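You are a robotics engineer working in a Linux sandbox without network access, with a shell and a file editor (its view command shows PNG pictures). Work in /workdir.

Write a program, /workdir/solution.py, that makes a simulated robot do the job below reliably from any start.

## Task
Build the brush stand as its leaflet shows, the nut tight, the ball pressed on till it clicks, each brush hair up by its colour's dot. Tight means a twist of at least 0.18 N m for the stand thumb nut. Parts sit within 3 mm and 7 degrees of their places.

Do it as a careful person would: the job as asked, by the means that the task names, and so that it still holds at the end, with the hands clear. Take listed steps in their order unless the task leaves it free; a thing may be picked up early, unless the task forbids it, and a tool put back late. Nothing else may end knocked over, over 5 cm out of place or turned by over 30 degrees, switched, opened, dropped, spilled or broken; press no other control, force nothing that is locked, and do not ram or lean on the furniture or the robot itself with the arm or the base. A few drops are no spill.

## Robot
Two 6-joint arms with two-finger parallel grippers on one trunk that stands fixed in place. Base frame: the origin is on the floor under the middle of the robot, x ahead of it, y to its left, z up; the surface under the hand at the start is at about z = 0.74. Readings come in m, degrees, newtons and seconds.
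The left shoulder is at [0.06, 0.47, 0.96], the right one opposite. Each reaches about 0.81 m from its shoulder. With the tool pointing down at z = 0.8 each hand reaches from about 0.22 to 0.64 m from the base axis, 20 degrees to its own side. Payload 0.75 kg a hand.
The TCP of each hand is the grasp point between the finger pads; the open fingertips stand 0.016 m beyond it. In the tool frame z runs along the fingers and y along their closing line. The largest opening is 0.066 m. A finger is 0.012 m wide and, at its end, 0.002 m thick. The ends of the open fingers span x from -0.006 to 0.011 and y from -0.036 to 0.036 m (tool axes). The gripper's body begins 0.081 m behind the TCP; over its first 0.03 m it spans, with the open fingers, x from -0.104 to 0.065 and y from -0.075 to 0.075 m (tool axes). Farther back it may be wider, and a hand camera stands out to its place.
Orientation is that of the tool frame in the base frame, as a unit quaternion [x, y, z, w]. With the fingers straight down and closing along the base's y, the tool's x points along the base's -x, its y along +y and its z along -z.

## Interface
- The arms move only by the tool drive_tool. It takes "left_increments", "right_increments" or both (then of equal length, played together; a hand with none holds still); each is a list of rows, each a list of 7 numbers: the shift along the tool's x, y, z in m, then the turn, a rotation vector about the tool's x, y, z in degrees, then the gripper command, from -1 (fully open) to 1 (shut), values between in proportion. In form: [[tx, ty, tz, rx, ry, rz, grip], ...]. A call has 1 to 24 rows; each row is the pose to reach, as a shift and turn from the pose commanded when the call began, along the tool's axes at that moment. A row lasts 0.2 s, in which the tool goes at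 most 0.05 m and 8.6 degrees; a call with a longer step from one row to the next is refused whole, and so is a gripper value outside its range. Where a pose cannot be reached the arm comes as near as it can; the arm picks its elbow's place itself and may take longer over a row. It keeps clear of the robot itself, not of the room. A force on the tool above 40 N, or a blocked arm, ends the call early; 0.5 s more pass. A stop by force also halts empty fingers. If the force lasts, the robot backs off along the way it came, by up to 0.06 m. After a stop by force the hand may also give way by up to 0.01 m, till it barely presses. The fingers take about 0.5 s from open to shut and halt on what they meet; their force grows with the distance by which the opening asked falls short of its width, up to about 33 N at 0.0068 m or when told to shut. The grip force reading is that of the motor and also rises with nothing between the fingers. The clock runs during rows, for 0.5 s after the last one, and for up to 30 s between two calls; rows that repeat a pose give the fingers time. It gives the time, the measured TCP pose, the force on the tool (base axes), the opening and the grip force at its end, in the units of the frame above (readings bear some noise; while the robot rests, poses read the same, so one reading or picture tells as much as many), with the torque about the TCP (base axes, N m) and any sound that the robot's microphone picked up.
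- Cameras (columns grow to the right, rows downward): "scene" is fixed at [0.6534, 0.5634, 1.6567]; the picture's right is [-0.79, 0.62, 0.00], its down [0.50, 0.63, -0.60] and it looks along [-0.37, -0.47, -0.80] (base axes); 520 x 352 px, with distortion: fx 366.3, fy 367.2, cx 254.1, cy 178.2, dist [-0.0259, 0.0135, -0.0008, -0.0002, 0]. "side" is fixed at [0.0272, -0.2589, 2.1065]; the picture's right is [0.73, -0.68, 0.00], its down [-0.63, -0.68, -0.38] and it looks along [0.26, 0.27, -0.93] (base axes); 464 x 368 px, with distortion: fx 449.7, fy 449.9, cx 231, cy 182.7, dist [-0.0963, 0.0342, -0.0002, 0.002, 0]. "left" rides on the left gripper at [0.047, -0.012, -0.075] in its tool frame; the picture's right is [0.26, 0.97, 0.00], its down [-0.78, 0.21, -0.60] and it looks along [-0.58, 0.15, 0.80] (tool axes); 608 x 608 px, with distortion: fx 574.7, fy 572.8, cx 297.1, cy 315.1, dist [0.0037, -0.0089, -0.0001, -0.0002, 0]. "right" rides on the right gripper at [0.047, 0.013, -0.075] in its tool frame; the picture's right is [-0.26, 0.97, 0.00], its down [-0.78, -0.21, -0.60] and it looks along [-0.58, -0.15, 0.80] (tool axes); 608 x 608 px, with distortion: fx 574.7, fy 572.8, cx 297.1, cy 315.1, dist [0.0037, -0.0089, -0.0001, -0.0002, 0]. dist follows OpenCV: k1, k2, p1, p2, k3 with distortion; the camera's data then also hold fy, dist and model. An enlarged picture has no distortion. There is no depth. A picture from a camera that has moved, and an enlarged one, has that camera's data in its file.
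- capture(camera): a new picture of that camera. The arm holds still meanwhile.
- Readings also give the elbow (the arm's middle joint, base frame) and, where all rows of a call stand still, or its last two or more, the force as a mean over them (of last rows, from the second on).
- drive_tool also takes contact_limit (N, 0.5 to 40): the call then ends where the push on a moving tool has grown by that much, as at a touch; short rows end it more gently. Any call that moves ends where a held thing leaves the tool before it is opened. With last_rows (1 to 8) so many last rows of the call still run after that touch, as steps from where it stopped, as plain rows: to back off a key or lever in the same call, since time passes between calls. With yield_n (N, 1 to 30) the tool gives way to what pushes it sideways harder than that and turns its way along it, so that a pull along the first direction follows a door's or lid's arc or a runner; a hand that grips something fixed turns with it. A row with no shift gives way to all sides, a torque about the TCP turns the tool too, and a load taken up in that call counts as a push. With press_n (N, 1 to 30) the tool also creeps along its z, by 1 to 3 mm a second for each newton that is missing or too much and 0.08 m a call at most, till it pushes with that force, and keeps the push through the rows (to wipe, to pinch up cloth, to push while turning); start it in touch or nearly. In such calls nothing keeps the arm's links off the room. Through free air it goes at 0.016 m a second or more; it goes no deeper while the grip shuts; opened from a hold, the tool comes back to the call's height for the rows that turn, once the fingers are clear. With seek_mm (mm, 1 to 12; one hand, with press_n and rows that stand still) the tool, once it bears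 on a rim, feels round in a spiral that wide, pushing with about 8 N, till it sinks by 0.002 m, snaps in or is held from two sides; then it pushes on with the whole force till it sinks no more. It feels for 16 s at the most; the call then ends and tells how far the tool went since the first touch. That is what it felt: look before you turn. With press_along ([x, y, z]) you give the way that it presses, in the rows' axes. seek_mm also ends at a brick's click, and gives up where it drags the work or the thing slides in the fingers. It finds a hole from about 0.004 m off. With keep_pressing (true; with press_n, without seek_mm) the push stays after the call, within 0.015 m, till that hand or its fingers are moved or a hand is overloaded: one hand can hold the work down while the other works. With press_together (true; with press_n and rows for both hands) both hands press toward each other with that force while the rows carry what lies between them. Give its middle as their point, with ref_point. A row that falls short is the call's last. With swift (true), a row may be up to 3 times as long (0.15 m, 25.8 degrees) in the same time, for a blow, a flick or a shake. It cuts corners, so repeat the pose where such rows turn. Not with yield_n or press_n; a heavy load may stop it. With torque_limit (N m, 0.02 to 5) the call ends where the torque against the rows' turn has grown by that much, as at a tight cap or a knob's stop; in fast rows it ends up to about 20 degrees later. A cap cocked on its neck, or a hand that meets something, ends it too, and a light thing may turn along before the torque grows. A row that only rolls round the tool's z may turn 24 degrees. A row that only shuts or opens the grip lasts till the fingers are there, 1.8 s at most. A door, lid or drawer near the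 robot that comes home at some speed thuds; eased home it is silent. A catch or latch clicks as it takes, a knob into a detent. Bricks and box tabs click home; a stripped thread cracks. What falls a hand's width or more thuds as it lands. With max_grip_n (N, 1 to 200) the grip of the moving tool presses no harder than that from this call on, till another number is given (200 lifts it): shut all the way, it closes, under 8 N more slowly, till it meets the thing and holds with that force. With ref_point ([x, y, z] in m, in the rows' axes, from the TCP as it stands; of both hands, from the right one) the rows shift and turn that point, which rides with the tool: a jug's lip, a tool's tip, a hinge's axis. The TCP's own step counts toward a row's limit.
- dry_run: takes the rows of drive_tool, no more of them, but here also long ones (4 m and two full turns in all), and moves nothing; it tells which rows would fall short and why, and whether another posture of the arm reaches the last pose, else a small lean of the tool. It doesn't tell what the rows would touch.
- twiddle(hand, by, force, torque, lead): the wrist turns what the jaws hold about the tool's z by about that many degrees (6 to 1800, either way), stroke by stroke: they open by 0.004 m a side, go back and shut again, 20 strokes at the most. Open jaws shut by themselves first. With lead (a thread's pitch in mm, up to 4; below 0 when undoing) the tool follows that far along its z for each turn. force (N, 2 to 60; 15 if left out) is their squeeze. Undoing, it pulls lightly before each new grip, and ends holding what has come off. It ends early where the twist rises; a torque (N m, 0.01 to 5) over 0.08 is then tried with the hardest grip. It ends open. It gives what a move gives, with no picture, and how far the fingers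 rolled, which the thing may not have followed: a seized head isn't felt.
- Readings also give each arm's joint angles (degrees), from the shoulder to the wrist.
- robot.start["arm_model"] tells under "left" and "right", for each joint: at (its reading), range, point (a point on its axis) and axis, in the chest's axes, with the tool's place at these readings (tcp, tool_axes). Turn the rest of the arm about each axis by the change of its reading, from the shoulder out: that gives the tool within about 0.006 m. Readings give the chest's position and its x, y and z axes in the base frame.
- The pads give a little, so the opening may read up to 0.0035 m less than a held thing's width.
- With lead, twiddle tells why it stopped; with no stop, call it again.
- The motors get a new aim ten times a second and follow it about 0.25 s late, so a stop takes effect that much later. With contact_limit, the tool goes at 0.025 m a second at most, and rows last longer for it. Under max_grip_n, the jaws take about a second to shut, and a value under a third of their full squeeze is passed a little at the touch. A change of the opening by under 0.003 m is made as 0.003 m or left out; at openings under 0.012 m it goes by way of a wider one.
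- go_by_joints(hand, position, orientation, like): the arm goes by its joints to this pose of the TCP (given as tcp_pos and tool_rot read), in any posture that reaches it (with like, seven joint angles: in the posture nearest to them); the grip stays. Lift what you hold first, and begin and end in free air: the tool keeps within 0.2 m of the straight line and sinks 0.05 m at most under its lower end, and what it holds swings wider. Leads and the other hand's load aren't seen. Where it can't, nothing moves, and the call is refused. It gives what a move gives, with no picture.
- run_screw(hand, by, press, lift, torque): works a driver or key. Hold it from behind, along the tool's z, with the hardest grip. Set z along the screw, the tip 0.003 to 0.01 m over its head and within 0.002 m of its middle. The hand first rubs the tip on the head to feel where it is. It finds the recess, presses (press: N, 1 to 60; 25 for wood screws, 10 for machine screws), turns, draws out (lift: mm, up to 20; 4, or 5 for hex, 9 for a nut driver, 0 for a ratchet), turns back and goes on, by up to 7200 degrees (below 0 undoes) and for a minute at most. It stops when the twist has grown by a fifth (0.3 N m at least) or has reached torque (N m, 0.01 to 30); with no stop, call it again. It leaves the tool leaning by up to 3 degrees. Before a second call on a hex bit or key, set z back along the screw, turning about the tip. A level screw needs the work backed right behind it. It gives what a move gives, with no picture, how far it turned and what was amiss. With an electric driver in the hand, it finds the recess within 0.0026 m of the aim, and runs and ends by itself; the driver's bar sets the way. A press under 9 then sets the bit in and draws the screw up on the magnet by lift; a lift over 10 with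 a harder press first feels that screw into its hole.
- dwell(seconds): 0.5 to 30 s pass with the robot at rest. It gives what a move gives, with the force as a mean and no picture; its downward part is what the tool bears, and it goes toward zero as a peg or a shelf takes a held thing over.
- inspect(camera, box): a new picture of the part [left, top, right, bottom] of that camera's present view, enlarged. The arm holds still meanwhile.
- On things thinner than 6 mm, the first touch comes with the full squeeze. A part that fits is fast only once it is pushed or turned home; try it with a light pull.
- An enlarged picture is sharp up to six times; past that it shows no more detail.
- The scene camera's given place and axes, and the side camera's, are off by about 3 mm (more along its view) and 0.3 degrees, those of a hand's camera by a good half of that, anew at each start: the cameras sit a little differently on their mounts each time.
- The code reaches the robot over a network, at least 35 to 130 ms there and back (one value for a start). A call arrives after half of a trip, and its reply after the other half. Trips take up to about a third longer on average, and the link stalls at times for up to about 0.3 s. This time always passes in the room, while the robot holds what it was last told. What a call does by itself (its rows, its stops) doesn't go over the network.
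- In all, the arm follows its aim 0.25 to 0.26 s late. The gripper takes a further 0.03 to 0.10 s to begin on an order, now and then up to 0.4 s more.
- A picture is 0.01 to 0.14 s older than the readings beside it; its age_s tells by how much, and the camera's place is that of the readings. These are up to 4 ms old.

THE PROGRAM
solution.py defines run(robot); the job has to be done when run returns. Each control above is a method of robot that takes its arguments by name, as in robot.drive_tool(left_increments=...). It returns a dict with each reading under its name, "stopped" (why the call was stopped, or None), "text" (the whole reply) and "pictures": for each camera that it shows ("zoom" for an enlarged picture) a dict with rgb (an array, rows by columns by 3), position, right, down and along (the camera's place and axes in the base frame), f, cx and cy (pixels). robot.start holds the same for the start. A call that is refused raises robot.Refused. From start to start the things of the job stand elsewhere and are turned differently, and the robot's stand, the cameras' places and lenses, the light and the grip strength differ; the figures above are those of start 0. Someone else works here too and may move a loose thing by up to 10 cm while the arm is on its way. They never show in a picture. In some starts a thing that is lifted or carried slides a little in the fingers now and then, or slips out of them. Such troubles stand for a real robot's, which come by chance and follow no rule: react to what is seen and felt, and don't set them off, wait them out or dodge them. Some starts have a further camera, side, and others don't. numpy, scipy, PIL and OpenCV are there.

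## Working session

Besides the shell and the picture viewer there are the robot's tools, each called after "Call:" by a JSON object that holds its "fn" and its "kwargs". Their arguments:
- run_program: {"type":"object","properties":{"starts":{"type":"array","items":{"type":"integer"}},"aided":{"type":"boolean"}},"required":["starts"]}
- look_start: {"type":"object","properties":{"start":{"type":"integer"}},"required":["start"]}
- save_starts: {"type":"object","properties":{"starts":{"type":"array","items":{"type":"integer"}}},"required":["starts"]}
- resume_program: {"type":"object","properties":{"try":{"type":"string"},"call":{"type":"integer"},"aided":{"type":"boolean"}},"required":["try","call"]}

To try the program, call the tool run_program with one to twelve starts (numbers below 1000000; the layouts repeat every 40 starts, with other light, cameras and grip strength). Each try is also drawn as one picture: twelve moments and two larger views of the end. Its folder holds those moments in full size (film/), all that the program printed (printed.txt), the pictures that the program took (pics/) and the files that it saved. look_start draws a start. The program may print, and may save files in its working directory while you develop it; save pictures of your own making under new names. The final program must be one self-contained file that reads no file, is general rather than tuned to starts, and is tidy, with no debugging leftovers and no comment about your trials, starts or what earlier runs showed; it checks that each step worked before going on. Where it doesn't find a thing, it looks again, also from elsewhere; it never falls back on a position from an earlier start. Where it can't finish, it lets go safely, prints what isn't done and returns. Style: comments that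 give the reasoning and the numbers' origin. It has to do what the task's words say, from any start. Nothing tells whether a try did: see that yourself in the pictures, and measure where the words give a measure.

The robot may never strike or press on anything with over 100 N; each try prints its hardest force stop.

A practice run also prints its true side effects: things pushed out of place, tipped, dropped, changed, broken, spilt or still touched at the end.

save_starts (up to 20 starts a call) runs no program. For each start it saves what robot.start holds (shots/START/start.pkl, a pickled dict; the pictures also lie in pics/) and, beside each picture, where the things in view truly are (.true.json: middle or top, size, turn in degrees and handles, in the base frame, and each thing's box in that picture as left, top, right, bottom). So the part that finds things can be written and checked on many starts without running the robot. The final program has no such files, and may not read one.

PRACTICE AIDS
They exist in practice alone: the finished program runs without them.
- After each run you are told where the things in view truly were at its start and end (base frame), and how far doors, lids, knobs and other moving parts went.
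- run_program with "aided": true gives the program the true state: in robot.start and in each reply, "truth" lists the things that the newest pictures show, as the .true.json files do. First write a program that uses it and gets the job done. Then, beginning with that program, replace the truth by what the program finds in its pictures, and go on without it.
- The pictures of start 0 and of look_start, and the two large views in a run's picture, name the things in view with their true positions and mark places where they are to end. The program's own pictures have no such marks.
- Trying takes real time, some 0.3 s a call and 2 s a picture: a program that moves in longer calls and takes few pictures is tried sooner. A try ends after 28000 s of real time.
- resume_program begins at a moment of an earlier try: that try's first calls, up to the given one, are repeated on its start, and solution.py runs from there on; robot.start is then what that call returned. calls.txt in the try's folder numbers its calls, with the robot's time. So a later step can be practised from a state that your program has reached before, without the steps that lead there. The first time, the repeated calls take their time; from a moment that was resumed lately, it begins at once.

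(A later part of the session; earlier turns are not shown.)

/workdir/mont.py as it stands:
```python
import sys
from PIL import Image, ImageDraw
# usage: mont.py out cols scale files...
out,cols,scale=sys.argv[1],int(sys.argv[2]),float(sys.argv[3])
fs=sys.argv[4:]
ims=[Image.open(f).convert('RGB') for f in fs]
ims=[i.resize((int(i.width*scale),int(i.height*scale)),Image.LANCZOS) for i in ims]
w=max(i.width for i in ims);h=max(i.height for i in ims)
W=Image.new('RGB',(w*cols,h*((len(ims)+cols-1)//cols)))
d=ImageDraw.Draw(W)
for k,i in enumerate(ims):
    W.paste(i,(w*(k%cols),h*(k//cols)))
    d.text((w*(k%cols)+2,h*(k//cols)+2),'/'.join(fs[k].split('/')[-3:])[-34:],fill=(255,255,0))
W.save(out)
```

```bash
                    up = arm.straight(joints, shifted(tool, lift * Z), 15 * MM)
                    if up and (back := arm.straight(joints, behind(tool, BACK_OFF), 15 * MM)):
                        found.append(Stance(arm, part, frame, (azimuth, slant, shallow), joints, up, back, things))
    return found


''')
sub(f,'def vantage(arm, points, things, wish, distances=(0.17, 0.22, 0.28, 0.36)):','def vantage(arm, points, screens, wish, avoid=()):')
sub(f,'''past the things; None if there is none.

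    wish gives the cost of a direction of view.''','''past the screens.

    wish gives the cost of a direction of view, and avoid is room to be left free.''')
sub(f,'    target, options = np.mean(points, axis=0), []\n','    target, options, things = np.mean(points, axis=0), [], [*arm.surroundings(), *avoid]\n')
sub(f,'itertools.product(distances,','itertools.product((0.17, 0.22, 0.28, 0.36),')
sub(f,'key=lambda option: option[0]','key=first')
sub(f,'60)[3:]','60)[4:]'); sub(f,'gap(sight, things)','gap(sight, screens)')
sub(f,'''                least, best = cost, joints
    return best''','''                least, best = cost, joints
    if best is None:
        raise Trouble(f"the {arm.side} arm has nowhere to look from")
    return best''')
E
cat > src/i_bench.py <<'E'
# ---------------------------------------------------------------------------
# The bench: what is where, and the looking that keeps this true
# ---------------------------------------------------------------------------

class Bench:
    def __init__(self, robot):
        self.robot = robot
        self.foot = Thing("foot", foot_shape(), close=True, paint="white")
        self.foot_doubtful = False
        self.stack, self.brushes = stack_parts(), brush_parts()
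        self.parts = self.stack + self.brushes
        _, _, self.sockets, _, self.guide, _, self.nut, self.ball = self.stack
        # Until the bench has been seen, all the room up to a standing brush's hair counts as taken.
        self.fixtures = [Thing("unknown", Block((1.0, 1.6, 0.2)), pose(position=(0.65, 0, TABLE + 0.105)))]
        self.board = None
        self.arms = left, right = [Arm(robot, side, self.obstacles) for side in ("left", "right")]
        left.other, right.other = right, left
        self.chance = np.random.default_rng(0)

    def others(self, *but):
        return [thing for thing in (self.foot, *self.fixtures, *self.parts) if thing.frame is not None and thing not in but]

    def obstacles(self):
        return self.others(*(arm.load for arm in self.arms))

    def stand(self):
        return [self.foot] + [part for part in self.stack if part.fitted]

    def place_of(self, part):
        """Where a part belongs. A brush follows the holes, for the discs have some play on the post."""
        seat = self.foot.frame @ part.seat
        if not (part.slender and self.guide.fitted):
            return seat
        low, high = (min((apply(disc.frame, station(k, HOLE_RING, 3 * MM)) for k in range(8)),
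                         key=lambda hole: norm(hole - seat[:3, 3])) for disc in (self.sockets, self.guide))
        return pose(None, (*(low + high)[:2] / 2, seat[2, 3]))

    def nearer_arm(self, point):
        """The arm nearer to a point, with its fingers out of the picture and the other arm out of its way."""
        arm = min(self.arms, key=lambda arm: norm(arm.shoulder - point))
        arm.other.park()
        arm.open()
        return arm

    # -- the survey

    def overlook(self, arm, target):
        """A picture of a place from high above, as steep as the arm can reach."""
        for tilt in range(-15, 50, 10):
            joints = arm.reach(arm.looking(target, 0.42, heading(target - arm.shoulder), tilt * DEG))
            if joints is not None and gap(arm.balls(joints), arm.surroundings()) > 10 * MM:
                arm.travel(joints)
                break
        return arm.look()

    def sweep(self, arm, shift=0 * Z):
        """Overlapping pictures of an arm's half of the bench."""
        rows = (0.02, 0.18, 0.34) if arm.side == "left" else (-0.08, -0.22, -0.36)
        views = [self.overlook(arm, self.foot.frame[:3, 3] + shift * (1, arm.sign, 0) + (x, y, 0))
                 for k, y in enumerate(rows) for x in (-0.15, 0.08)[::(-1) ** k]]
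        arm.park()
        return views

    def circle_foot(self, arm):
        """Pictures of the foot from postures as unlike each other as can be had."""
        target, things, options = apply(self.foot.frame, 40 * MM * Z), arm.surroundings(), []
        for distance, azimuth, tilt, roll in self.chance.uniform((0.22, -50, 0, -60), (0.42, 50, 50, 60), (600, 4)):
            azimuth = heading(target - arm.shoulder) + azimuth * DEG
            joints = arm.reach(arm.looking(target, distance, azimuth, tilt * DEG, roll * DEG, row=-0.1))
            if joints is not None and gap(arm.balls(joints), things) > 20 * MM:
                options.append((distance, joints))
        if not options:
            raise Trouble(f"the {arm.side} arm can't get a view of the foot")
        options = np.array([joints for _, joints in sorted(options, key=first)[:60]])
        weights, chosen, views = (3, 3, 2, 1, 1, 1), [arm.joints], []
        for _ in range(8):
            chosen.append(options[cdist(options * weights, np.multiply(chosen, weights)).min(1).argmax()])
        for joints in sorted(chosen[1:], key=lambda joints: joints[3]):
            arm.travel(joints)
            views.append(arm.look())
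        return views

    def survey(self):
        """Calibrate both arms on the foot, whose dots make a good target, and find everything else."""
        views, sightings = [], []

        def take_in(new):
            views.extend(new)
            sightings.extend(Sighting(view, fit) for view in new if (fit := find_foot(self.foot.shape, view)))
            if sightings:
                self.foot.frame, _ = calibrate(self.arms, sightings)

        for arm in self.arms:
            arm.set_errors(0 * arm.errors)
            arm.park()
        for y, x in itertools.product((0, 0.25, -0.2), (0.5, 0.3)):
            if not sightings:
                take_in([self.overlook(self.arms[0], np.array([x, y, MAT]) + self.chance.uniform(-0.03, 0.03, 3))])
        if not sightings:
            raise Trouble("the foot is not to be seen")
        for arm in self.arms:
            take_in(self.circle_foot(arm))
            take_in(self.sweep(arm))
        # A sound sighting misfits by 2 to 5 standard deviations. A few worse ones
        # are bad fits; more of them mean that the foot was moved meanwhile.
        for _ in range(5):
            self.foot.frame, misfits = calibrate(self.arms, sightings)
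            if misfits.max() < 8:
                break
            del sightings[misfits.argmax()]
        if misfits.max() > 20 or any(sum(sighting.view.arm is arm for sighting in sightings) < 5 for arm in self.arms):
            raise Trouble("the views of the foot don't agree")
        # The foot stands 3 cm beyond the board's middle, unless it has been moved.
        self.board = self.foot.frame @ pose(position=-0.03 * X)
        for view in views:
            view.arm.mount_doubt = 1.5 * MM
            view.relocate()
            view.balance(self.board)
        self.board = find_board(views, self.board)
        self.fixtures = [*furniture(), *board_fixtures(self.board), find_leaflet(views, self.board)]
        self.find(self.parts, views)

    # -- finding things again

    def find(self, parts, views, sides=(0.49, 1.1)):
        """Look for parts on and round the board: the large ones first, for they may hide the small."""
        for view in views:
            view.balance(self.board)
        cells = apply(self.board, 0.04 * X) + grid(sides, CELL)
        holes = np.array([*rack_holes(self.board), *(self.place_of(brush)[:3, 3] for brush in self.brushes if self.guide.fitted)])
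        for kind in ((True, False), (False, True), (False, False)):
            find_parts([part for part in parts if (part.keyed, part.slender) == kind], views, cells, holes, self.others())

    def take_stock(self):
        """Find all loose parts anew, each time from somewhat other places. Those not seen keep their last place."""
        self.arms[1].park()
        shift = self.chance.uniform((-0.07, -0.04, 0), (0.07, 0.12, 0))
        views = [view for arm in self.arms for view in self.sweep(arm, shift)]
        before = {part: part.frame for part in self.parts if not part.fitted}
        for part in before:
            part.frame, part.doubtful = None, part.doubtful or not part.slender
        self.find(list(before), views, (0.56, 1.4))
        for part, frame in before.items():
            if part.frame is None:
                part.frame, part.doubtful = frame, True

    def views_round(self, points, radius, screens):
        """Three enlarged pictures of a place, from low down and from directions unlike each other."""
        def wish(direction):
            return 2 * abs(direction[2] + 0.55) + 4 * max((direction @ unit(middle - view.eye) for view in views), default=0)

        middle, views = np.mean(points, axis=0), []
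        arm = self.nearer_arm(middle)
        for _ in range(3):
            arm.travel(vantage(arm, points, screens, wish))
            views.append(arm.look_closely(middle, radius))
            views[-1].balance(self.board)
        return views

    def confirm(self, part):
        """Look closely where a part is believed to be. If it is there, take its exact pose; else forget its place."""
        guess, part.frame = part.frame, None
        if guess is None:
            return False
        others, part.frame = self.others(), guess
        points = apply(guess, [0.5 * part.shape.middle, 1.5 * part.shape.middle])
        views = self.views_round(points, part.shape.size + 18 * MM, others)
        frame = examine(part, guess, views, others)
        part.frame = frame if likeness(part, frame, views, others) > 0.4 else None
        return part.frame is not None

    def locate(self, part):
        """Find a part: where it was last, at its place, round about, or else anywhere on the bench."""
        last = self.place_of(part) if part.frame is None else part.frame
        if self.confirm(part):
            return
        if 0 < norm((last - self.place_of(part))[:2, 3]) < 10 * MM:
            part.frame = shifted(self.place_of(part), part.drop * Z)
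            if self.confirm(part):
                return
        spot = np.array([*last[:2, 3], MAT])
        arm = self.nearer_arm(spot)
        self.find([part], [self.overlook(arm, target) for target in circle(spot, 0.11, 5)[0]])
        if self.confirm(part):
            return
        self.take_stock()
        if not self.confirm(part):
            raise Trouble(f"the {part.name} is not to be seen")

    def locate_stand(self):
        """Find the foot again, with all that is on it."""
        stand = self.stand()
        riders = stand + [brush for brush in self.brushes if brush.fitted]
        shape, others = Group(stand), self.others(*stand)

        def settle(frame):
            move = pose(about_z(heading(frame[:, 0])), (*frame[:2, 3], MAT)) @ inverse(self.foot.frame)
            for thing in riders:
                thing.frame = move @ thing.frame

        arm = self.nearer_arm(self.foot.middle)
        for target in circle(self.foot.middle, 0.06, 5)[0]:
            if fit := find_foot(shape, self.overlook(arm, target)):
                settle(fit.frame)
                break
        views = self.views_round([self.foot.middle], 0.11, self.others(*riders))
        fit = Fit(shape, self.foot.frame, views, [3 * MM] * 3 + [1e-4, 1e-4, 2 * DEG], others, pivot=0 * Z, reach=10)
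        if fit.support < 0.45:
            raise Trouble("the stand is not to be seen")
        settle(fit.frame)
        self.foot_doubtful = False

    # -- measuring from close by

    def measure(self, part, views, reach):
        """Refine the pose of a part at rest that is within reach of where it is believed to be."""
        others, lean = self.others(part), (2 if part.slender or part.keyed else 0.3) * DEG
        guesses = (part.frame, aligned(part, part.frame, views[-1], reach, others))
        fit = max((Fit(part.shape, guess, views, [3 * MM, 3 * MM, 1.5 * MM, lean, lean, 5 * DEG], others, reach=10)
                   for guess in guesses), key=lambda fit: fit.hits)
        # Where nothing is, grain and chance edges give a support of up to a third.
        if fit.support < 0.42:
            raise Trouble(f"the {part.name} is not where it should be")
        part.frame = fit.frame

    def stand_shift(self, view):
        """How far from its known place a view shows the stand, which is the error left in that view's pose."""
        stand = self.stand()
        fit = Fit(Group(stand), self.foot.frame, [view], [0.5 * MM] * 3 + [1e-4] * 3, self.others(*stand), reach=10)
        shift = (fit.frame - self.foot.frame)[:3, 3]
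        if fit.count > 100 and (fit.support < 0.35 or norm(shift[:2]) > 3 * MM):
            self.foot_doubtful = True
            raise Trouble("the stand has moved")
        return shift * (fit.hits > 60)

    def watch(self, arm, views):
        """Measure how the load sits in the hand; it may have slid or swivelled between the pads."""
        part, tool, others = arm.load, arm.tool, self.others(arm.load)
        pinch = apply(inverse(arm.in_hand), (FINGER_MIDDLE, 0, FINGER_TIP - PINCH))

        def fit_from(guess):
            return Fit(part.shape, guess, views, [1 * MM, 0.5 * MM, 1 * MM, 0.7 * DEG, 3 * DEG, 2 * DEG], others,
                       axes=tool[:3, :3], pivot=pinch, reach=10)

        fit = fit_from(tool @ arm.in_hand)
        if fit.support < 0.75:
            # Each step swings the part's far end by about 3 mm.
            at_pinch, step = tool @ arm.in_hand @ pose(position=pinch), 3 * MM / part.shape.size * tool[:3, 1]
            guesses = [nudged(at_pinch, np.r_[0 * Z, k * step]) @ pose(position=-pinch) for k in range(-6, 7)]
            slid = max((fit_from(aligned(part, guess, views[-1], 8 * MM, others)) for guess in guesses), key=lambda fit: fit.hits)
            fit = slid if slid.hits > 1.15 * fit.hits else fit
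        if fit.support < 0.42 or not arm.holds(part):
            raise Trouble(f"the {part.name} has slipped")
        part.frame, arm.in_hand = fit.frame, inverse(tool) @ fit.frame


E
cat > src/j_job.py <<'E'
# ---------------------------------------------------------------------------
# The job
# ---------------------------------------------------------------------------

class Job(Bench):
    def __init__(self, robot):
        super().__init__(robot)
        self.tight = self.clicked = False
        self.taken_from = None

    # -- planning a move

    def free_spots(self, part):
        """A few places on the board with room for a part and the fingers, those nearest both arms first."""
        room = part.shape.size + 15 * MM
        spots = apply(self.board, grid(np.subtract(BOARD_SIDES, 2 * room), 15 * MM).reshape(-1, 3))
        for thing in self.others(part):
            if thing.name not in ("table", "board"):
                spots = spots[thing.shape.distance(apply(inverse(thing.frame), spots + 5 * MM * Z)) > room + 15 * MM]
        chosen = []
        for spot in sorted(spots, key=lambda spot: sum((norm(spot - arm.shoulder) - 0.45) ** 2 for arm in self.arms)):
            if all(norm(spot - other) > 0.08 for other in chosen):
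                chosen.append(spot)
        return chosen[:5]

    def halts(self, part):
        """Sets of poses in which a part can be put down for a new grip, the most nearly upright first."""
        if part.slender:
            yield [shifted(self.place_of(brush), part.drop * Z) for brush in self.brushes if not brush.fitted]
        spots = self.free_spots(part)
        for lean in part.rests[int(part.slender):]:
            # Left leaning sideways or towards the robot, it is easy to take again from its top end.
            yield [resting(part.shape, about_z(azimuth * DEG) @ about_y(lean), spot)
                   for spot in spots for azimuth in ((90, 180, 270) if lean else (0,))]

    def plan(self, part):
        """The two stances of a part's next move: to its place or, if no one grip suits both ends, to a halt."""
        seat = shifted(self.place_of(part), part.drop * Z)
        # The lean of a round part is known well enough only when it stands on its flat.
        steady = part.axis[2] > 0.94 or part.reversible or part.slender
        for shallow in (False, True):
            ends = stances(self.arms, part, [seat], part.slants, shallow)
            if steady and (move := best_move(stances(self.arms, part, part.either_way(), part.slants, shallow), ends)):
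                return move
            starts = [start for start in stances(self.arms, part, part.either_way(), range(-170, 180, 10), shallow)
                      if start.crowding < math.inf]
            arms, slants = [arm for arm in self.arms if any(start.arm is arm for start in starts)], {start.slant for start in starts}
            for frames in self.halts(part) if starts else ():
                frames = [frame for frame in frames
                          if frame[2, 2] < 0.99 or best_move(stances(self.arms, part, [frame], part.slants, shallow), ends)]
                if move := best_move(starts, stances(arms, part, frames, slants, shallow)):
                    return move
        raise Trouble(f"no grip reaches the {part.name}")

    def stance_at(self, part, slants, swing_by=0.0):
        """The best stance at a fitted part from which the hand can also turn so far either way about the post."""
        def free(stance, angle):
            path = stance.arm.arc(stance.joints, self.foot.middle, angle)
            return (len(path) >= abs(angle) / (6 * DEG) and strain([stance.joints, *path]) < 3
                    and all(gap(stance.arm.balls(joints, stance.opening), strangers) > 10 * MM for joints in path))

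        strangers = [thing for thing in self.others(part) if not thing.close]
        for stance in sorted(stances(self.arms, part, [part.frame], slants),
                             key=lambda stance: stance.strain + 0.03 * abs(stance.slant - slants[0])):
            if stance.crowding < math.inf and free(stance, swing_by) and free(stance, -swing_by):
                return stance
        raise Trouble(f"no grip reaches the {part.name}")

    # -- picking and placing

    def approach(self, stance):
        """Put the open fingers round a part, looking twice on the way in."""
        arm, part = stance.arm, stance.part
        part.frame, part.doubtful = stance.frame, True
        arm.other.park()
        arm.open(min(stance.opening + 10 * MM, WIDEST))
        arm.travel(stance.behind)
        views = [arm.look()]
        self.measure(part, views, 8 * MM)
        moved = difference(part.frame @ stance.hold, stance.frame @ stance.hold)
        if norm(moved[:3]) > 6 * MM or norm(moved[3:]) > 10 * DEG:
            raise Trouble(f"the {part.name} has been moved")
        arm.open(stance.opening)
        arm.slide(behind(part.frame @ stance.hold, 14 * MM), 7 * MM)
        views.append(arm.look())
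        self.measure(part, views, 2 * MM)
        arm.move_to(part.frame @ stance.hold)

    def pick(self, start):
        arm, part = start.arm, start.part
        self.approach(start)
        if start.shallow:
            arm.follow([arm.aim], push=2.5)
        arm.shut()
        if not arm.holds(part):
            raise Trouble(f"the fingers missed the {part.name}")
        # The pads have drawn its axis into the plane between them.
        held = inverse(arm.tool) @ part.frame
        pinch = apply(start.hold, (FINGER_MIDDLE, 0, FINGER_TIP - PINCH)) * Z
        held = pose(swing(held[:3, 2], held[:3, 2] * (1, 0, 1)) @ held[:3, :3], apply(held, pinch) * (1, 0, 1))
        arm.load, arm.in_hand, self.taken_from = part, held @ pose(position=-pinch), start
        arm.move_by((arm.forward(start.above) - arm.forward(start.joints))[:3, 3], 7 * MM)

    def post_watcher(self, end, tip):
        """Have the other arm look on from the side, for a hand's own camera can't see a brush's tip."""
        arm, side = end.arm, (end.frame @ end.hold)[:3, 1]
        room = [arm.bulk(joints) for joints in (end.above, end.joints, end.behind)]
        arm.other.travel(vantage(arm.other, [tip + rise * Z for rise in (5 * MM, 30 * MM, 60 * MM)], self.obstacles() + room[:1],
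                                 lambda direction: 3 * (1 - abs(direction @ side)) + 2 * abs(direction[2] + 0.45), room))

    def views_of(self, arm, part, point):
        """A picture by the working hand and, of a brush, one by the arm that looks on."""
        return [arm.look()] + ([arm.other.look_closely(point + 30 * MM * Z, 80 * MM)] if part.slender else [])

    def hover(self, arm, goal):
        """Bring the load to a pose by eye; the pose as it was met is returned."""
        part = arm.load
        at_stand = norm((goal - self.foot.frame)[:2, 3]) < 0.05
        # The rod's chamfer takes in a bore from 1.4 mm off, and the holes a brush's tip from 3 mm.
        tolerance = 1.5 * MM if part.slender else 0.9 * MM if at_stand else 4 * MM
        for _ in range(4):
            part.frame = arm.tool @ arm.in_hand
            views = self.views_of(arm, part, goal[:3, 3])
            self.watch(arm, views)
            seen = shifted(goal, self.stand_shift(views[-1])) if at_stand else goal
            miss = difference(seen, part.frame)
            if norm(miss[:2]) < 1.2 * tolerance and abs(miss[2]) < 3 * MM and norm(miss[3:]) < 2.5 * DEG:
                break
            arm.home_in(seen, tolerance)
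        return seen

    def lower(self, arm, height):
        """Lower the load to a height. False if it sticks on the way.

        The arm gives by about 1 mm a newton, so its lag behind the aim tells of a touch far better than the force does.
        """
        free, wiggles = difference(arm.tool, arm.aimed)[2], 0
        for _ in range(50):
            left = (arm.tool @ arm.in_hand)[2, 3] - height
            lag = difference(arm.tool, arm.aimed)[2] - free
            if left < 1.2 * MM and lag > 1.5 * MM or left < -1 * MM:
                return True
            wiggles = wiggles + 1 if lag > 3 * MM else 0
            if wiggles > 6:
                break
            if wiggles:
                arm.wiggle(min(wiggles, 3) * 0.8 * MM)
            else:
                arm.move_by(-min(8 * MM, left + 3 * MM - lag) * Z, 4 * MM, rest=0)
        return False

    def place(self, start, end):
        """Carry the load to its end stance, lower it there, let go and look at it."""
        arm, part = end.arm, end.part
        # The part may be turned about its axis to suit the grip at this end.
        goal = end.frame @ end.hold @ inverse(start.hold)
        lift = headroom(part, goal, self.obstacles()) * Z
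        arm.travel(end.above)
        if part.slender:
            self.post_watcher(end, goal[:3, 3] + lift)
        for tries_left in (2, 1, 0):
            above = self.hover(arm, shifted(goal, lift))
            if self.lower(arm, above[2, 3] - lift[2]) or not tries_left:
                break
            arm.move_by((above[2, 3] + 8 * MM - (arm.aimed @ arm.in_hand)[2, 3]) * Z)
        self.let_go(arm, end.opening)
        self.measure(part, self.views_of(arm, part, goal[:3, 3] + lift + 30 * MM * Z), 4 * MM)

    def let_go(self, arm, opening):
        if arm.load:
            arm.load.frame, arm.load = arm.tool @ arm.in_hand, None
        arm.open(opening)
        arm.slide(behind(arm.aimed, BACK_OFF), 8 * MM)

    def in_place(self, part):
        seat = self.place_of(part)
        miss = part.middle - apply(seat, part.shape.middle)
        lean = min(between(frame[:3, 2], Z) for frame in part.either_way())
        return norm(miss[:2]) < (6 if part.slender else 3) * MM and -3 * MM < miss[2] < part.drop + 2.5 * MM and lean < 7 * DEG

    def fit(self, part):
        """Bring a part to its place, by way of halts if need be."""
        if self.foot_doubtful:
            self.locate_stand()
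        part.fitted = False
        for _ in range(5):
            if part.doubtful or part.frame is None:
                self.locate(part)
            if not self.in_place(part):
                start, end = self.plan(part)
                self.pick(start)
                self.place(start, end)
            if self.in_place(part):
                part.fitted, part.doubtful = True, False
                if not part.slender:
                    self.centre(part)
                return
        raise Trouble(f"the {part.name} does not get to its place")

    def centre(self, part):
        """The post centres a part better than a picture can tell, so only its turn is taken as measured."""
        part.frame, part.close = pose(about_z(heading(part.frame[:, 0])), self.place_of(part)[:3, 3]), True

    # -- the nut and the ball

    def stroke(self, arm, angle, pieces=1):
        """Grip, turn about the post, open and turn back. The greatest twist read on the way is returned."""
        back, twists = [arm.aim], []
        arm.shut()
        for _ in range(pieces):
            back += (path := arm.arc(arm.aim, self.foot.middle, angle / pieces))
            arm.follow(path, rest=0)
            twists.append(arm.twist)
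        arm.open(self.nut.width + 10 * MM)
        arm.follow(back[-2::-1])
        return max(twists)

    def tighten(self):
        """Screw the nut down. The arms can't point straight down at the post, so the hand swings round it.

        The full grip slips on the nut at 0.25 to 0.3 N m, which makes it a torque wrench. The twist
        is read at rest, when it has already eased by a fifth, so a reading of TIGHT is on the safe side.
        """
        nut, seat = self.nut, self.place_of(self.nut)
        nut.frame = shifted(seat, nut.drop * Z)
        self.locate(nut)
        stance = self.stance_at(nut, nut.slants, 42 * DEG)
        arm, rest, idle, firm = stance.arm, None, None, 0
        self.approach(stance)
        grip, height = arm.aimed, nut.frame[2, 3]
        idle = arm.twist
        # The thread is 5.6 turns long: 24 long strokes.
        for _ in range(36):
            arm.follow(arm.arc(arm.reach(shifted(grip, (nut.frame[2, 3] - height - 0.5 * MM) * Z), stance.joints),
                               self.foot.middle, 42 * DEG)[-1 if rest else 0:])
            rest = True
            twist = self.stroke(arm, -84 * DEG)
            self.measure(nut, [arm.look()], 2 * MM)
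            if nut.frame[2, 3] - seat[2, 3] < (1.5 * MM if twist > 0.12 else 0.3 * MM):
                break
        else:
            raise Trouble("the nut does not run down its thread")
        # A long slip would walk the fingers off the nut, so the last strokes are short.
        arm.follow(arm.arc(arm.aim, self.foot.middle, -24 * DEG))
        idle = max(arm.twist, 0)
        for _ in range(24):
            firm += self.stroke(arm, -36 * DEG, 3) - idle >= TIGHT
            if firm == 4:
                break
        self.tight = firm > 1
        self.let_go(arm, stance.opening)
        self.centre(nut)
        if not self.tight:
            raise Trouble("the nut does not get tight")

    def true_up(self):
        """Tightening drags the discs round as far as their play goes; turn them back over the dots."""
        def skew():
            return wrap(heading(self.guide.frame[:, 0]) - heading(self.foot.frame[:, 0]), 45 * DEG)

        stance = self.stance_at(self.guide, (45, 35, 55), 12 * DEG)
        arm = stance.arm
        self.approach(stance)
        for _ in range(4):
            if abs(skew()) < 1 * DEG:
                break
            # The discs follow by about a third of the hand's turn.
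            self.stroke(arm, np.clip(-3 * skew(), -12 * DEG, 12 * DEG))
            self.measure(self.guide, [arm.look()], 2 * MM)
        self.let_go(arm, stance.opening)
        self.centre(self.guide)

    def press_ball(self):
        """Press with the shut fingertips on the ball's top, for between the pads it slips at 10 N."""
        stance = self.stance_at(self.ball, self.ball.slants[1:])
        arm = stance.arm
        top = apply(self.place_of(self.ball), (self.ball.shape.height + self.ball.drop) * Z)
        touch = pose((stance.frame @ stance.hold)[:3, :3], top) @ pose(position=(-FINGER_MIDDLE - 5 * MM, 0, -FINGER_TIP))
        arm.other.park()
        arm.travel(stance.above)
        arm.slide(shifted(touch, 12 * MM * Z))
        arm.shut()
        arm.slide(shifted(touch, 6 * MM * Z))
        arm.move_to(touch)
        # Push fits take up to 25 N, the joints' friction some more, and the robot stops at 40 N.
        for push in range(7, 36, 4):
            if not any(arm.heard_snap for arm in self.arms):
                arm.follow([arm.aim], push=push)
        self.clicked = any(arm.heard_snap for arm in self.arms)
        arm.move_by(12 * MM * Z)
        self.let_go(arm, stance.opening)
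        self.measure(self.ball, [arm.look()], 2 * MM)
        self.centre(self.ball)
        if not self.clicked:
            raise Trouble("the ball does not click")

    def measure_holes(self):
        """See where the stand and its holes have ended up."""
        self.locate_stand()
        stand = self.stand()
        views = self.views_round([self.sockets.middle, self.guide.middle], 75 * MM, self.others(*stand))
        for disc in (self.sockets, self.guide):
            disc.frame = Fit(disc.shape, disc.frame, views, [0.5 * MM] * 3 + [1e-4, 1e-4, 4 * DEG], self.others(disc), reach=14).frame
            self.centre(disc)

    # -- keeping going

    def recover(self):
        """Put back what a hand holds, and get the hands clear."""
        for arm in self.arms:
            arm.read(self.robot.dwell(seconds=1.0))
            if arm.load and arm.holds(arm.load):
                with contextlib.suppress(Trouble, self.robot.Refused):
                    arm.move_by(headroom(arm.load, arm.tool @ arm.in_hand, self.obstacles()) * Z)
                    arm.other.park()
                    self.place(self.taken_from, self.taken_from)
            if arm.load and arm.holds(arm.load):
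                # With no way back, it is set down on whatever is below.
                lowest = apply(arm.tool @ arm.in_hand, arm.load.shape.skin)[:, 2].min()
                with contextlib.suppress(Trouble, self.robot.Refused):
                    arm.move_by((TABLE - lowest) * Z, contact_limit=6)
            with contextlib.suppress(Trouble, self.robot.Refused):
                if arm.load or gap(arm.balls(arm.joints), self.obstacles()) < 15 * MM:
                    self.let_go(arm, min(arm.opening + 8 * MM * (arm.grip == 1), WIDEST))

    def persist(self, step, *arguments, tries=6):
        """Do a step; after a trouble, look again and begin it anew. False if it never works."""
        for attempt in range(tries):
            try:
                if attempt == 2 and self.board is not None:
                    # Something else may have been moved into the way.
                    self.take_stock()
                step(*arguments)
                return True
            except (Trouble, self.robot.Refused) as trouble:
                self.trouble = trouble
                self.recover()
        print(f"Gave up: {self.trouble}.")
        return False

    def build(self):
        if not (self.persist(self.survey, tries=2) and all(self.persist(self.fit, part) for part in self.stack[:-1])):
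            return
        self.persist(self.tighten, tries=2)
        self.persist(self.true_up, tries=1)
        if self.persist(self.fit, self.ball):
            self.persist(self.press_ball, tries=2)
        self.persist(self.measure_holes, tries=2)
        # The racks are on the right, so the holes far from that arm are filled while the near ones are still empty.
        shoulder = self.arms[1].shoulder
        for brush in sorted(self.brushes, key=lambda brush: -norm(self.place_of(brush)[:3, 3] - shoulder)):
            self.persist(self.fit, brush)
        for arm in self.arms:
            self.persist(arm.park, tries=2)

    def undone(self):
        return ([f"the {part.name} is not in its place" for part in self.parts if not part.fitted]
                + ["the nut is not tight"] * (not self.tight) + ["the ball has not clicked"] * (not self.clicked))


E
cat > src/z_run.py <<'E'
def run(robot):
    job = Job(robot)
    job.build()
    print("Not done: " + "; ".join(job.undone()) + "." if job.undone() else "The brush stand is built.")
E
sed -i 's/^import collections$/import collections\nimport contextlib/' src/a_geometry.py
cat > dev/t_dbg.py <<'E'
_N=[0]
def show(v,shape,fr,text='',others=()):
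    im=v.rgb.copy()
    for c in cv2.findContours(v.free,1,1)[0]: cv2.polylines(im,[c],True,(0,160,255),1)
    if shape is not None and fr is not None:
        P,px,n=v.outline(shape,fr,others)
        if len(px):
            o,c=edge_offsets(v,px,n,2)
            for u,oo,cc in zip(px,o,c): cv2.circle(im,(int(u[0]*16),int(u[1]*16)),28,(0,255,0) if cc>0 and abs(oo)<1 else (255,0,255),-1,cv2.LINE_AA,4)
    text='%d %s'%(v.call,text)
    cv2.putText(im,text,(8,30),0,1,(0,0,0),5);cv2.putText(im,text,(8,30),0,1,(255,255,0),2)
    cv2.imwrite('dbg_%04d_%s.jpg'%(v.call,text.split()[1]),cv2.resize(im,(608,608))[...,::-1],[1,80])
def state(job):
    return dict(n=Log.n,foot=job.foot.frame,job={k:getattr(job,k) for k in('board','tight','clicked','foot_doubtful')},fix=[(t.name,t.shape.half*2,t.frame,t.close,t.paint) for t in job.fixtures],
        parts=[dict(frame=p.frame,fitted=p.fitted,close=p.close,doubtful=p.doubtful) for p in job.parts],
        arms=[dict({k:getattr(a,k) for k in('errors','mount','mount_doubt','gains','grip','in_hand','command','aim','trend','command_known','heard_snap','joints','reported','opening')},load=a.load and job.parts.index(a.load)) for a in job.arms])
def set_state(job,st):
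    job.foot.frame=st['foot']; job.fixtures=[Thing(n,Block(s),f,c,p) for n,s,f,c,p in st['fix']]; job.__dict__.update(st['job'])
    for p,s in zip(job.parts,st['parts']): p.__dict__.update(s)
    for a,s in zip(job.arms,st['arms']):
        a.__dict__.update(s); a.set_errors(a.errors); a.load=None if s['load'] is None else job.parts[s['load']]
def restore(robot,run,n):
    """the job as it was on entering the first traced method at call n of that run"""
    log=pickle.load(open('/workdir/runs/%s/log.pkl'%run,'rb'))
    robot.start=dict(robot.start,**{k:log[0][2][k] for k in('chest position','arm_model')}); 
    robot.start['pictures']={c:dict(p,rgb=np.zeros((608,608,3),np.uint8)) for c,p in log[0][2]['pictures'].items()}
    robot.log[0]=('start',{},robot.strip(robot.start))
    job=Job(robot); set_state(job,[l[1]['state'] for l in log if l[0]=='note' and l[1].get('state',{}).get('n')==n][0]); return job
_F=[]; _fit=Fit.__init__
def _f(s,shape,guess,views,doubt,others=(),**k): _fit(s,shape,guess,views,doubt,others,**k); s.args=(shape,views,others); _F.append(s)
Fit.__init__=_f
_view=View.__init__
def _v(s,p,a): _view(s,p,a); s.call=Log.n
View.__init__=_v
_T={}
def vs_truth(job,p,frame):
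    for l in job.robot.log[-12:]:
        for t in l[2].get('truth') or (): _T[t['name']]=t
    t=[t for k,t in _T.items() if p.name.replace(' brush','-handled') in k]; f=_T.get('brush stand foot')
    if frame is None: return 'None'
    own='lean %.0f'%(between(frame[:3,2],Z)/DEG)+(' yaw %.1f'%(wrap(heading(frame[:,0]),90*DEG)/DEG) if p.keyed else '')
    if not t or not f: return own+' at %s'%((apply(frame,p.shape.middle)-job.foot.frame[:3,3])*1e3).round().astype(int).tolist()
    o=(job.foot.frame[:3,3]-f['centre'])*(1,1,0)
    return 'err %s %s/T%s'%(((apply(frame,p.shape.middle)-o-t[0]['centre'])*1e3).round(1).tolist(),own,t[0]['tilt'])+(',%.0f'%wrap(t[0]['yaw'],90) if p.keyed else '')
def trace(cls,name,after=None,note=True):
    old=getattr(cls,name)
    def new(s,*a,**k):
        if note: s.robot.note(name=name,args=[getattr(x,'name',None) or getattr(getattr(x,'part',None),'name',None) or getattr(x,'side',None) or ([v.call for v in x] if isinstance(x,list) and isinstance(x[0],View) else None) for x in a],state=state(s))
        _F.clear(); t=time.process_time(); n=Log.n; before=[x.in_hand for x in getattr(s,'arms',())]
        try: r=old(s,*a,**k)
        except Trouble as e:
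            if not hasattr(e,'told'):
                e.told=1; say('TROUBLE in',name,':',e,[round(f.support,2) for f in _F[-3:]])
                if _F and name in('measure','watch','stand_shift'):
                    f=max(_F,key=lambda f:f.hits); [show(v,f.args[0],f.frame,'BAD '+name,f.args[2]) for v in f.args[1]]
            raise
        if after: after(s,r,*a,**k,cpu=time.process_time()-t,n=Log.n-n,before=before)
        return r
    setattr(cls,name,new)
def _the(frame): return [f for f in _F if f.frame is frame][-1]
def _m(s,r,part,views,reach,**k):
    f=_the(part.frame); say('  measure %.2f/%d'%(f.support,f.count),vs_truth(s,part,f.frame),'h %.1f'%((f.frame-s.place_of(part))[2,3]*1e3)); [show(v,part.shape,f.frame,'measure %.2f'%f.support,f.args[2]) for v in views[-1-(views[0].arm is not views[-1].arm):]]
def _w(s,r,arm,views,before,**k):
    f=_the(arm.load.frame); d=difference(arm.in_hand,before[s.arms.index(arm)])
    say('  watch %.2f/%d'%(f.support,f.count),'SLID' if f is not _F[0] else '',(d[:3]*1e3).round(1),(d[3:]/DEG).round(1),vs_truth(s,arm.load,f.frame)); [show(v,arm.load.shape,f.frame,'watch %.2f'%f.support,f.args[2]) for v in views]
def _s(s,r,view,**k): f=_F[-1]; say('  stand %.2f/%d'%(f.support,f.count),(r*1e3).round(1))
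def _c(s,r,part,cpu,n,**k):
    if n: f=_F[-1] if not r else _the(part.frame); say(' confirm',part.name,r,'%.2f'%f.support,vs_truth(s,part,f.frame),'cpu %.0f'%cpu); [show(v,part.shape,f.frame,'confirm',f.args[2]) for v in f.args[1]]
def _p(s,r,part,cpu,**k):
    a,b=r; say('PLAN',part.name,a.arm.side,'slant',a.slant,'shallow'*a.shallow,'strain %.1f %.1f crowd %.1f %.1f'%(a.strain,b.strain,a.crowding,b.crowding),'' if norm((b.frame-s.place_of(part))[:2,3])<.005 else 'HALT %s lean %.0f'%(b.frame[:2,3].round(3),between(b.frame[:3,2],Z)/DEG),'cpu %.0f'%cpu)
def _find(s,r,parts,views,*a,cpu,**k): say('FIND cpu %.0f'%cpu,'missing',[p.name for p in parts if p.frame is None],[(p.name,vs_truth(s,p,p.frame)) for p in parts if len(parts)==1])
trace(Job,'measure',_m); trace(Job,'watch',_w); trace(Job,'stand_shift',_s); trace(Job,'confirm',_c); trace(Job,'plan',_p); trace(Job,'find',_find)
trace(Job,'pick',lambda s,r,st,**k: say('  picked %.1f'%(st.arm.opening*1e3),[l[2][st.arm.side+'_finger_force'] for l in s.robot.log[-1:]]))
trace(Job,'lower',lambda s,r,arm,h,n,**k: say('  lower',r,n,'calls','%.1f'%(((arm.tool@arm.in_hand)[2,3]-h)*1e3),(difference(arm.tool@arm.in_hand,s.place_of(arm.load))[:2]*1e3).round(1)))
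trace(Job,'stroke',lambda s,r,*a,**k: say('  stroke %.2f'%r),False)
trace(Arm,'home_in',lambda s,r,g,t,n,**k: say('  home_in',n//2,(difference(g,s.tool@s.in_hand)[:3]*1e3).round(1)),False)
trace(Arm,'wiggle',lambda s,r,*a,**k: say('  wiggle'),False)
trace(Arm,'travel',None,False)
trace(Job,'locate_stand',lambda s,r,**k: say(' locate_stand %.2f'%_F[-1].support,s.foot.frame[:2,3]*1e3))
trace(Job,'survey',lambda s,r,**k: say('survey',s.foot.frame[:2,3]*1e3))
trace(Job,'measure_holes',lambda s,r,**k: say('holes',[vs_truth(s,p,p.frame) for p in(s.sockets,s.guide)],'%.1f'%(heading(s.foot.frame[:,0])/DEG)))
for _n in('fit','tighten','true_up','press_ball','recover','take_stock'): trace(Job,_n,lambda s,r,*a,_n=_n,**k: say('DONE',_n,*[p.name for p in a]))
for _n in('place','approach','locate','hover','let_go','post_watcher','stance_at'): trace(Job,_n)
E
cat > dev/full.py <<'E'
def main(robot):
    job=Job(robot); job.build(); say('UNDONE',job.undone()); print(len(job.undone()),'undone')
E
./mkd.sh dev/full.py && python -m pyflakes solution.py 2>/dev/null | head; cd dev; sed -i 's/b.slants,.05)/b.slants)/; s/\[foot.frame@b.seat\],b.slants,.075)/[shifted(foot.frame@b.seat,b.drop*Z)],b.slants)/' p1.py; sed -i "s/\[c-z\]_/[c-y]_/" all.py; python p1.py 3 0
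```

```text
3 0.63 6s bla:r45/0/0 whi:r45/1/1 pur:r45/2/0 red:r45/1/0 blu:r45/0/0 ora:r45/0/0 gre:r45/0/0 yel:r45/0/1
0 0.65 7s bla:r55/0/0 whi:r45/2/1 pur:l55/1/0 red:r35/1/0 blu:r45/0/0 ora:r45/0/0 gre:r45/0/0 yel:r45/0/1
```

Call:
{"fn": "run_program", "kwargs": {"starts": [3,42,54], "aided": true}}

```text
start 3: the program ran to its end; ended at 426 s after 257 calls; force stops 0; side effects: none; picture: runs/033_start3/film.png
truly, at the start (base frame, m): brush stand foot middle [0.465, 0.01, 0.825], turned -90.0 degrees; drip dish middle [0.36, 0.185, 0.76], turned -90.0 degrees; short sleeve middle [0.466, 0.244, 0.759], turned -91.0 degrees; socket disc middle [0.317, 0.39, 0.763], turned 142.0 degrees; long sleeve middle [0.621, 0.242, 0.751], turned 89.0 degrees; guide disc middle [0.537, 0.332, 0.761], turned -93.0 degrees; fibre washer middle [0.325, 0.055, 0.761], turned -90.0 degrees; red-handled brush middle [0.467, -0.219, 0.847], turned -90.0 degrees; orange-handled brush middle [0.377, -0.275, 0.847], turned -90.0 degrees; yellow-handled brush middle [0.465, -0.329, 0.847], turned -90.0 degrees; green-handled brush middle [0.377, -0.163, 0.847], turned -90.0 degrees; blue-handled brush middle [0.377, -0.327, 0.847], turned -90.0 degrees; purple-handled brush middle [0.467, -0.163, 0.847], turned -90.0 degrees; black-handled brush middle [0.377, -0.219, 0.847], turned -90.0 degrees; white-handled brush middle [0.465, -0.273, 0.847], turned -90.0 degrees; stand thumb nut middle [0.325, -0.01, 0.759], turned -90.0 degrees
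truly, at the end (base frame, m): brush stand foot middle [0.465, 0.01, 0.825], turned -90.0 degrees; drip dish middle [0.36, 0.185, 0.76], turned -90.0 degrees; short sleeve middle [0.466, 0.244, 0.759], turned -91.0 degrees; socket disc middle [0.317, 0.39, 0.763], turned 142.0 degrees; long sleeve middle [0.621, 0.242, 0.751], turned 89.0 degrees; guide disc middle [0.537, 0.332, 0.761], turned -93.0 degrees; fibre washer middle [0.325, 0.055, 0.761], turned -90.0 degrees; red-handled brush middle [0.467, -0.219, 0.847], turned -90.0 degrees; orange-handled brush middle [0.377, -0.275, 0.847], turned -90.0 degrees; yellow-handled brush middle [0.465, -0.329, 0.847], turned -90.0 degrees; green-handled brush middle [0.377, -0.163, 0.847], turned -90.0 degrees; blue-handled brush middle [0.377, -0.327, 0.847], turned -90.0 degrees; purple-handled brush middle [0.467, -0.163, 0.847], turned -90.0 degrees; black-handled brush middle [0.377, -0.219, 0.847], turned -90.0 degrees; white-handled brush middle [0.465, -0.273, 0.847], turned -90.0 degrees; stand thumb nut middle [0.325, -0.01, 0.759], turned -90.0 degrees
Gave up: the drip dish is not where it should be.
18 undone

start 42: the program ran to its end; ended at 504 s after 319 calls; force stops 0; side effects: none; picture: runs/033_start42/film.png
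truly, at the start (base frame, m): brush stand foot middle [0.471, 0.104, 0.825], turned -90.0 degrees; drip dish middle [0.349, 0.284, 0.76], turned 127.0 degrees; short sleeve middle [0.494, 0.26, 0.759], turned 7.0 degrees; socket disc middle [0.431, 0.467, 0.763], turned -73.0 degrees; long sleeve middle [0.246, 0.091, 0.751], turned 88.0 degrees; guide disc middle [0.578, 0.354, 0.761], turned 175.0 degrees; fibre washer middle [0.332, 0.15, 0.761], turned -90.0 degrees; red-handled brush middle [0.472, -0.124, 0.847], turned -90.0 degrees; orange-handled brush middle [0.381, -0.18, 0.847], turned -90.0 degrees; yellow-handled brush middle [0.468, -0.235, 0.847], turned -90.0 degrees; green-handled brush middle [0.382, -0.068, 0.847], turned -90.0 degrees; blue-handled brush middle [0.381, -0.232, 0.847], turned -90.0 degrees; purple-handled brush middle [0.472, -0.069, 0.847], turned -90.0 degrees; black-handled brush middle [0.381, -0.124, 0.847], turned -90.0 degrees; white-handled brush middle [0.469, -0.179, 0.847], turned -90.0 degrees; stand thumb nut middle [0.331, 0.085, 0.759], turned -90.0 degrees
truly, at the end (base frame, m): brush stand foot middle [0.471, 0.104, 0.825], turned -90.0 degrees; drip dish middle [0.348, 0.282, 0.76], turned 130.0 degrees; short sleeve middle [0.494, 0.26, 0.759], turned 7.0 degrees; socket disc middle [0.431, 0.467, 0.763], turned -73.0 degrees; long sleeve middle [0.246, 0.091, 0.751], turned 88.0 degrees; guide disc middle [0.578, 0.354, 0.761], turned 175.0 degrees; fibre washer middle [0.332, 0.15, 0.761], turned -90.0 degrees; red-handled brush middle [0.472, -0.124, 0.847], turned -90.0 degrees; orange-handled brush middle [0.381, -0.18, 0.847], turned -90.0 degrees; yellow-handled brush middle [0.469, -0.235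, 0.847], turned -90.0 degrees; green-handled brush middle [0.382, -0.068, 0.847], turned -90.0 degrees; blue-handled brush middle [0.381, -0.232, 0.847], turned -90.0 degrees; purple-handled brush middle [0.472, -0.069, 0.847], turned -90.0 degrees; black-handled brush middle [0.381, -0.124, 0.847], turned -90.0 degrees; white-handled brush middle [0.469, -0.179, 0.847], turned -90.0 degrees; stand thumb nut middle [0.331, 0.085, 0.759], turned -90.0 degrees
Gave up: it found no way there; nothing moved.
18 undone

start 54: the program ran to its end; ended at 587 s after 349 calls; force stops 0; side effects: none; picture: runs/033_start54/film.png
truly, at the start (base frame, m): brush stand foot middle [0.565, 0.054, 0.825], turned -89.0 degrees; drip dish middle [0.457, 0.227, 0.76], turned -89.0 degrees; short sleeve middle [0.531, -0.058, 0.759], turned 27.0 degrees; socket disc middle [0.492, 0.46, 0.762], turned -134.0 degrees; long sleeve middle [0.639, 0.161, 0.769], turned -134.0 degrees; guide disc middle [0.627, 0.305, 0.761], turned 38.0 degrees; fibre washer middle [0.424, 0.097, 0.761], turned -89.0 degrees; red-handled brush middle [0.572, -0.172, 0.847], turned -89.0 degrees; orange-handled brush middle [0.483, -0.232, 0.847], turned -89.0 degrees; yellow-handled brush middle [0.572, -0.284, 0.847], turned -89.0 degrees; green-handled brush middle [0.48, -0.12, 0.847], turned -89.0 degrees; blue-handled brush middle [0.484, -0.284, 0.847], turned -89.0 degrees; purple-handled brush middle [0.57, -0.118, 0.847], turned -89.0 degrees; black-handled brush middle [0.481, -0.176, 0.847], turned -89.0 degrees; white-handled brush middle [0.571, -0.229, 0.847], turned -89.0 degrees; stand thumb nut middle [0.425, 0.032, 0.759], turned -89.0 degrees
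truly, at the end (base frame, m): brush stand foot middle [0.565, 0.054, 0.825], turned -89.0 degrees; drip dish middle [0.449, 0.229, 0.76], turned -91.0 degrees; short sleeve middle [0.531, -0.058, 0.759], turned 27.0 degrees; socket disc middle [0.492, 0.46, 0.762], turned -134.0 degrees; long sleeve middle [0.639, 0.161, 0.769], turned -134.0 degrees; guide disc middle [0.627, 0.305, 0.761], turned 38.0 degrees; fibre washer middle [0.424, 0.097, 0.761], turned -89.0 degrees; red-handled brush middle [0.572, -0.172, 0.847], turned -89.0 degrees; orange-handled brush middle [0.483, -0.232, 0.847], turned -89.0 degrees; yellow-handled brush middle [0.572, -0.285, 0.847], turned -89.0 degrees; green-handled brush middle [0.48, -0.12, 0.847], turned -89.0 degrees; blue-handled brush middle [0.484, -0.284, 0.847], turned -89.0 degrees; purple-handled brush middle [0.571, -0.119, 0.847], turned -89.0 degrees; black-handled brush middle [0.481, -0.176, 0.847], turned -89.0 degrees; white-handled brush middle [0.571, -0.229, 0.847], turned -89.0 degrees; stand thumb nut middle [0.426, 0.032, 0.759], turned -89.0 degrees
Gave up: it found no way there; nothing moved.
18 undone
```

```bash
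cd /workdir && for s in 3 42 54; do echo == $s; cut -c1-170 runs/033_start$s/out.txt | head -22; done; python mont.py /tmp/m1.png 4 0.5 $(ls runs/033_start3/dbg* | head -4) $(ls runs/033_start42/dbg* | sed -n 4,7p)
```

```text
== 3
[65] FIND cpu 20 missing [] []
[65] survey [464.48  13.13]
[82]  confirm drip dish True 0.44 err [-1.1, -0.3, 0.3] lean 0 yaw 0.5/T0,0 cpu 1
[82] PLAN drip dish left slant 50  strain 0.2 0.4 crowd 0.0 0.0  cpu 0
[90] TROUBLE in measure : the drip dish is not where it should be [0.0, 0.0]
[92] DONE recover
[112]  confirm drip dish True 0.48 err [-1.9, 0.3, -0.4] lean 0 yaw 0.4/T0,0 cpu 2
[112] PLAN drip dish left slant 50  strain 0.2 0.4 crowd 0.0 0.0  cpu 0
[116] TROUBLE in measure : the drip dish is not where it should be [0.0, 0.0]
[120] DONE recover
[150] FIND cpu 13 missing [] []
[150] DONE take_stock
[166]  confirm drip dish True 0.62 err [-1.5, -0.3, 0.0] lean 0 yaw 1.1/T0,0 cpu 1
[166] PLAN drip dish left slant 50  strain 0.2 0.4 crowd 0.0 0.0  cpu 0
[174] TROUBLE in measure : the drip dish is not where it should be [0.0, 0.0]
[178] DONE recover
[197]  confirm drip dish True 0.55 err [-1.3, -1.0, 0.1] lean 0 yaw -0.8/T0,0 cpu 1
[197] PLAN drip dish left slant 50  strain 0.2 0.4 crowd 0.0 0.0  cpu 0
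[201] TROUBLE in measure : the drip dish is not where it should be [0.0, 0.0]
[203] DONE recover
[223]  confirm drip dish True 0.61 err [-0.8, -0.5, -0.7] lean 0 yaw 0.3/T0,0 cpu 2
[223] PLAN drip dish left slant 50  strain 0.2 0.4 crowd 0.0 0.0  cpu 0
== 42
[67] FIND cpu 21 missing [] []
[67] survey [468.29 114.93]
[79]  confirm drip dish True 0.68 err [-3.9, -2.1, -0.0] lean 0 yaw 37.4/T0,37 cpu 2
[79] PLAN drip dish left slant 50  strain 0.1 0.4 crowd 0.0 0.0  cpu 0
[82]   measure 0.85/72 err [-4.6, -0.9, 1.1] lean 0 yaw 37.4/T0,37 h -12.9
[85]   measure 0.78/102 err [-4.2, -1.7, 0.7] lean 0 yaw 37.4/T0,37 h -13.3
[88]   picked 23.8 [27.0]
[96]   watch 0.83/42  [-1.  -0.2  0.5] [-0.1 -0.4  0.3] err [-4.2, -1.9, 0.3] lean 1 yaw 37.4/T0,37
[98]   home_in 1 [ 1.3 -0.6  0.5]
[99] TROUBLE in watch : the drip dish has slipped [0.21, 0.1, 0.0]
[100] STOPPED drive_tool stopped in row 3 (left hand): the force on the tool changed by as much as was asked; the commanded pose now lies on the row's line, as far along 
[103] DONE recover
[116]  confirm drip dish True 0.64 err [-4.6, -2.2, 0.1] lean 0 yaw 37.4/T0,37 cpu 2
[116] PLAN drip dish left slant 50  strain 0.1 0.4 crowd 0.0 0.0  cpu 0
[119]   measure 0.75/99 err [-4.0, -2.8, -0.1] lean 0 yaw 37.4/T0,37 h -14.1
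[122]   measure 0.71/129 err [-3.9, -2.8, 0.1] lean 0 yaw 37.4/T0,37 h -13.9
[125]   picked 23.8 [27.3]
[133]   watch 0.87/41  [ 0.1  0.5 -1.1] [-0.1 -0.4  1. ] err [-3.6, -1.6, 1.0] lean 2 yaw 37.1/T1,37
[135]   home_in 1 [ 1.  -0.6 -0.2]
[136] TROUBLE in watch : the drip dish has slipped [0.15, 0.07, 0.1]
[137] STOPPED drive_tool stopped in row 3 (left hand): the force on the tool changed by as much as was asked; the commanded pose now lies on the row's line, as far along 
[140] DONE recover
== 54
[65] FIND cpu 21 missing [] []
[65] survey [568.95  54.39]
[82]  confirm drip dish True 0.54 err [-1.3, -0.4, -0.2] lean 0 yaw 1.3/T0,1 cpu 2
[82] PLAN drip dish left slant 50  strain 0.2 0.3 crowd 0.0 0.0  cpu 0
[89]   measure 0.72/278 err [-0.8, -0.9, -0.8] lean 0 yaw 1.6/T0,1 h -14.8
[92]   measure 0.69/328 err [-0.7, -0.9, -0.8] lean 0 yaw 1.5/T0,1 h -14.8
[95]   picked 23.7 [32.9]
[101]   watch 0.71/60  [-1.1  0.4  1.3] [ 0.  -0.9 -0.2] err [1.1, -1.2, -0.9] lean 1 yaw 1.0/T0,1
[105]   home_in 2 [ 0.1 -0.4 -0.8]
[106]   watch 0.87/32  [-0.1 -0.3  0.1] [ 0.  -0.2 -0.2] err [0.7, -1.3, -0.2] lean 0 yaw 1.3/T1,1
[107]   lower True 1 calls -0.5 [-108.7  172.4]
[110]   measure 0.72/279 err [-0.5, -0.9, -0.4] lean 0 yaw 0.7/T0,1 h -14.4
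[111] DONE recover
[122]  confirm drip dish True 0.54 err [-0.7, -0.4, 0.1] lean 0 yaw 1.0/T0,1 cpu 2
[122] PLAN drip dish left slant 50  strain 0.2 0.3 crowd 0.0 0.0  cpu 0
[129]   measure 0.71/282 err [-0.5, -0.5, -0.7] lean 0 yaw 1.1/T0,1 h -14.7
[132]   measure 0.66/334 err [-0.3, -0.5, -0.7] lean 0 yaw 1.1/T0,1 h -14.7
[135] STOPPED drive_tool stopped in row 6 (left hand): the held thing left the tool; the commanded pose is now the measured one
[135] TROUBLE in pick : stopped in row 6 (left hand): the held thing left the tool; the commanded pose is now the measured one [0.66, 0.66]
[139] DONE recover
[170] FIND cpu 12 missing ['drip dish', 'socket disc'] []
[170] DONE take_stock
```

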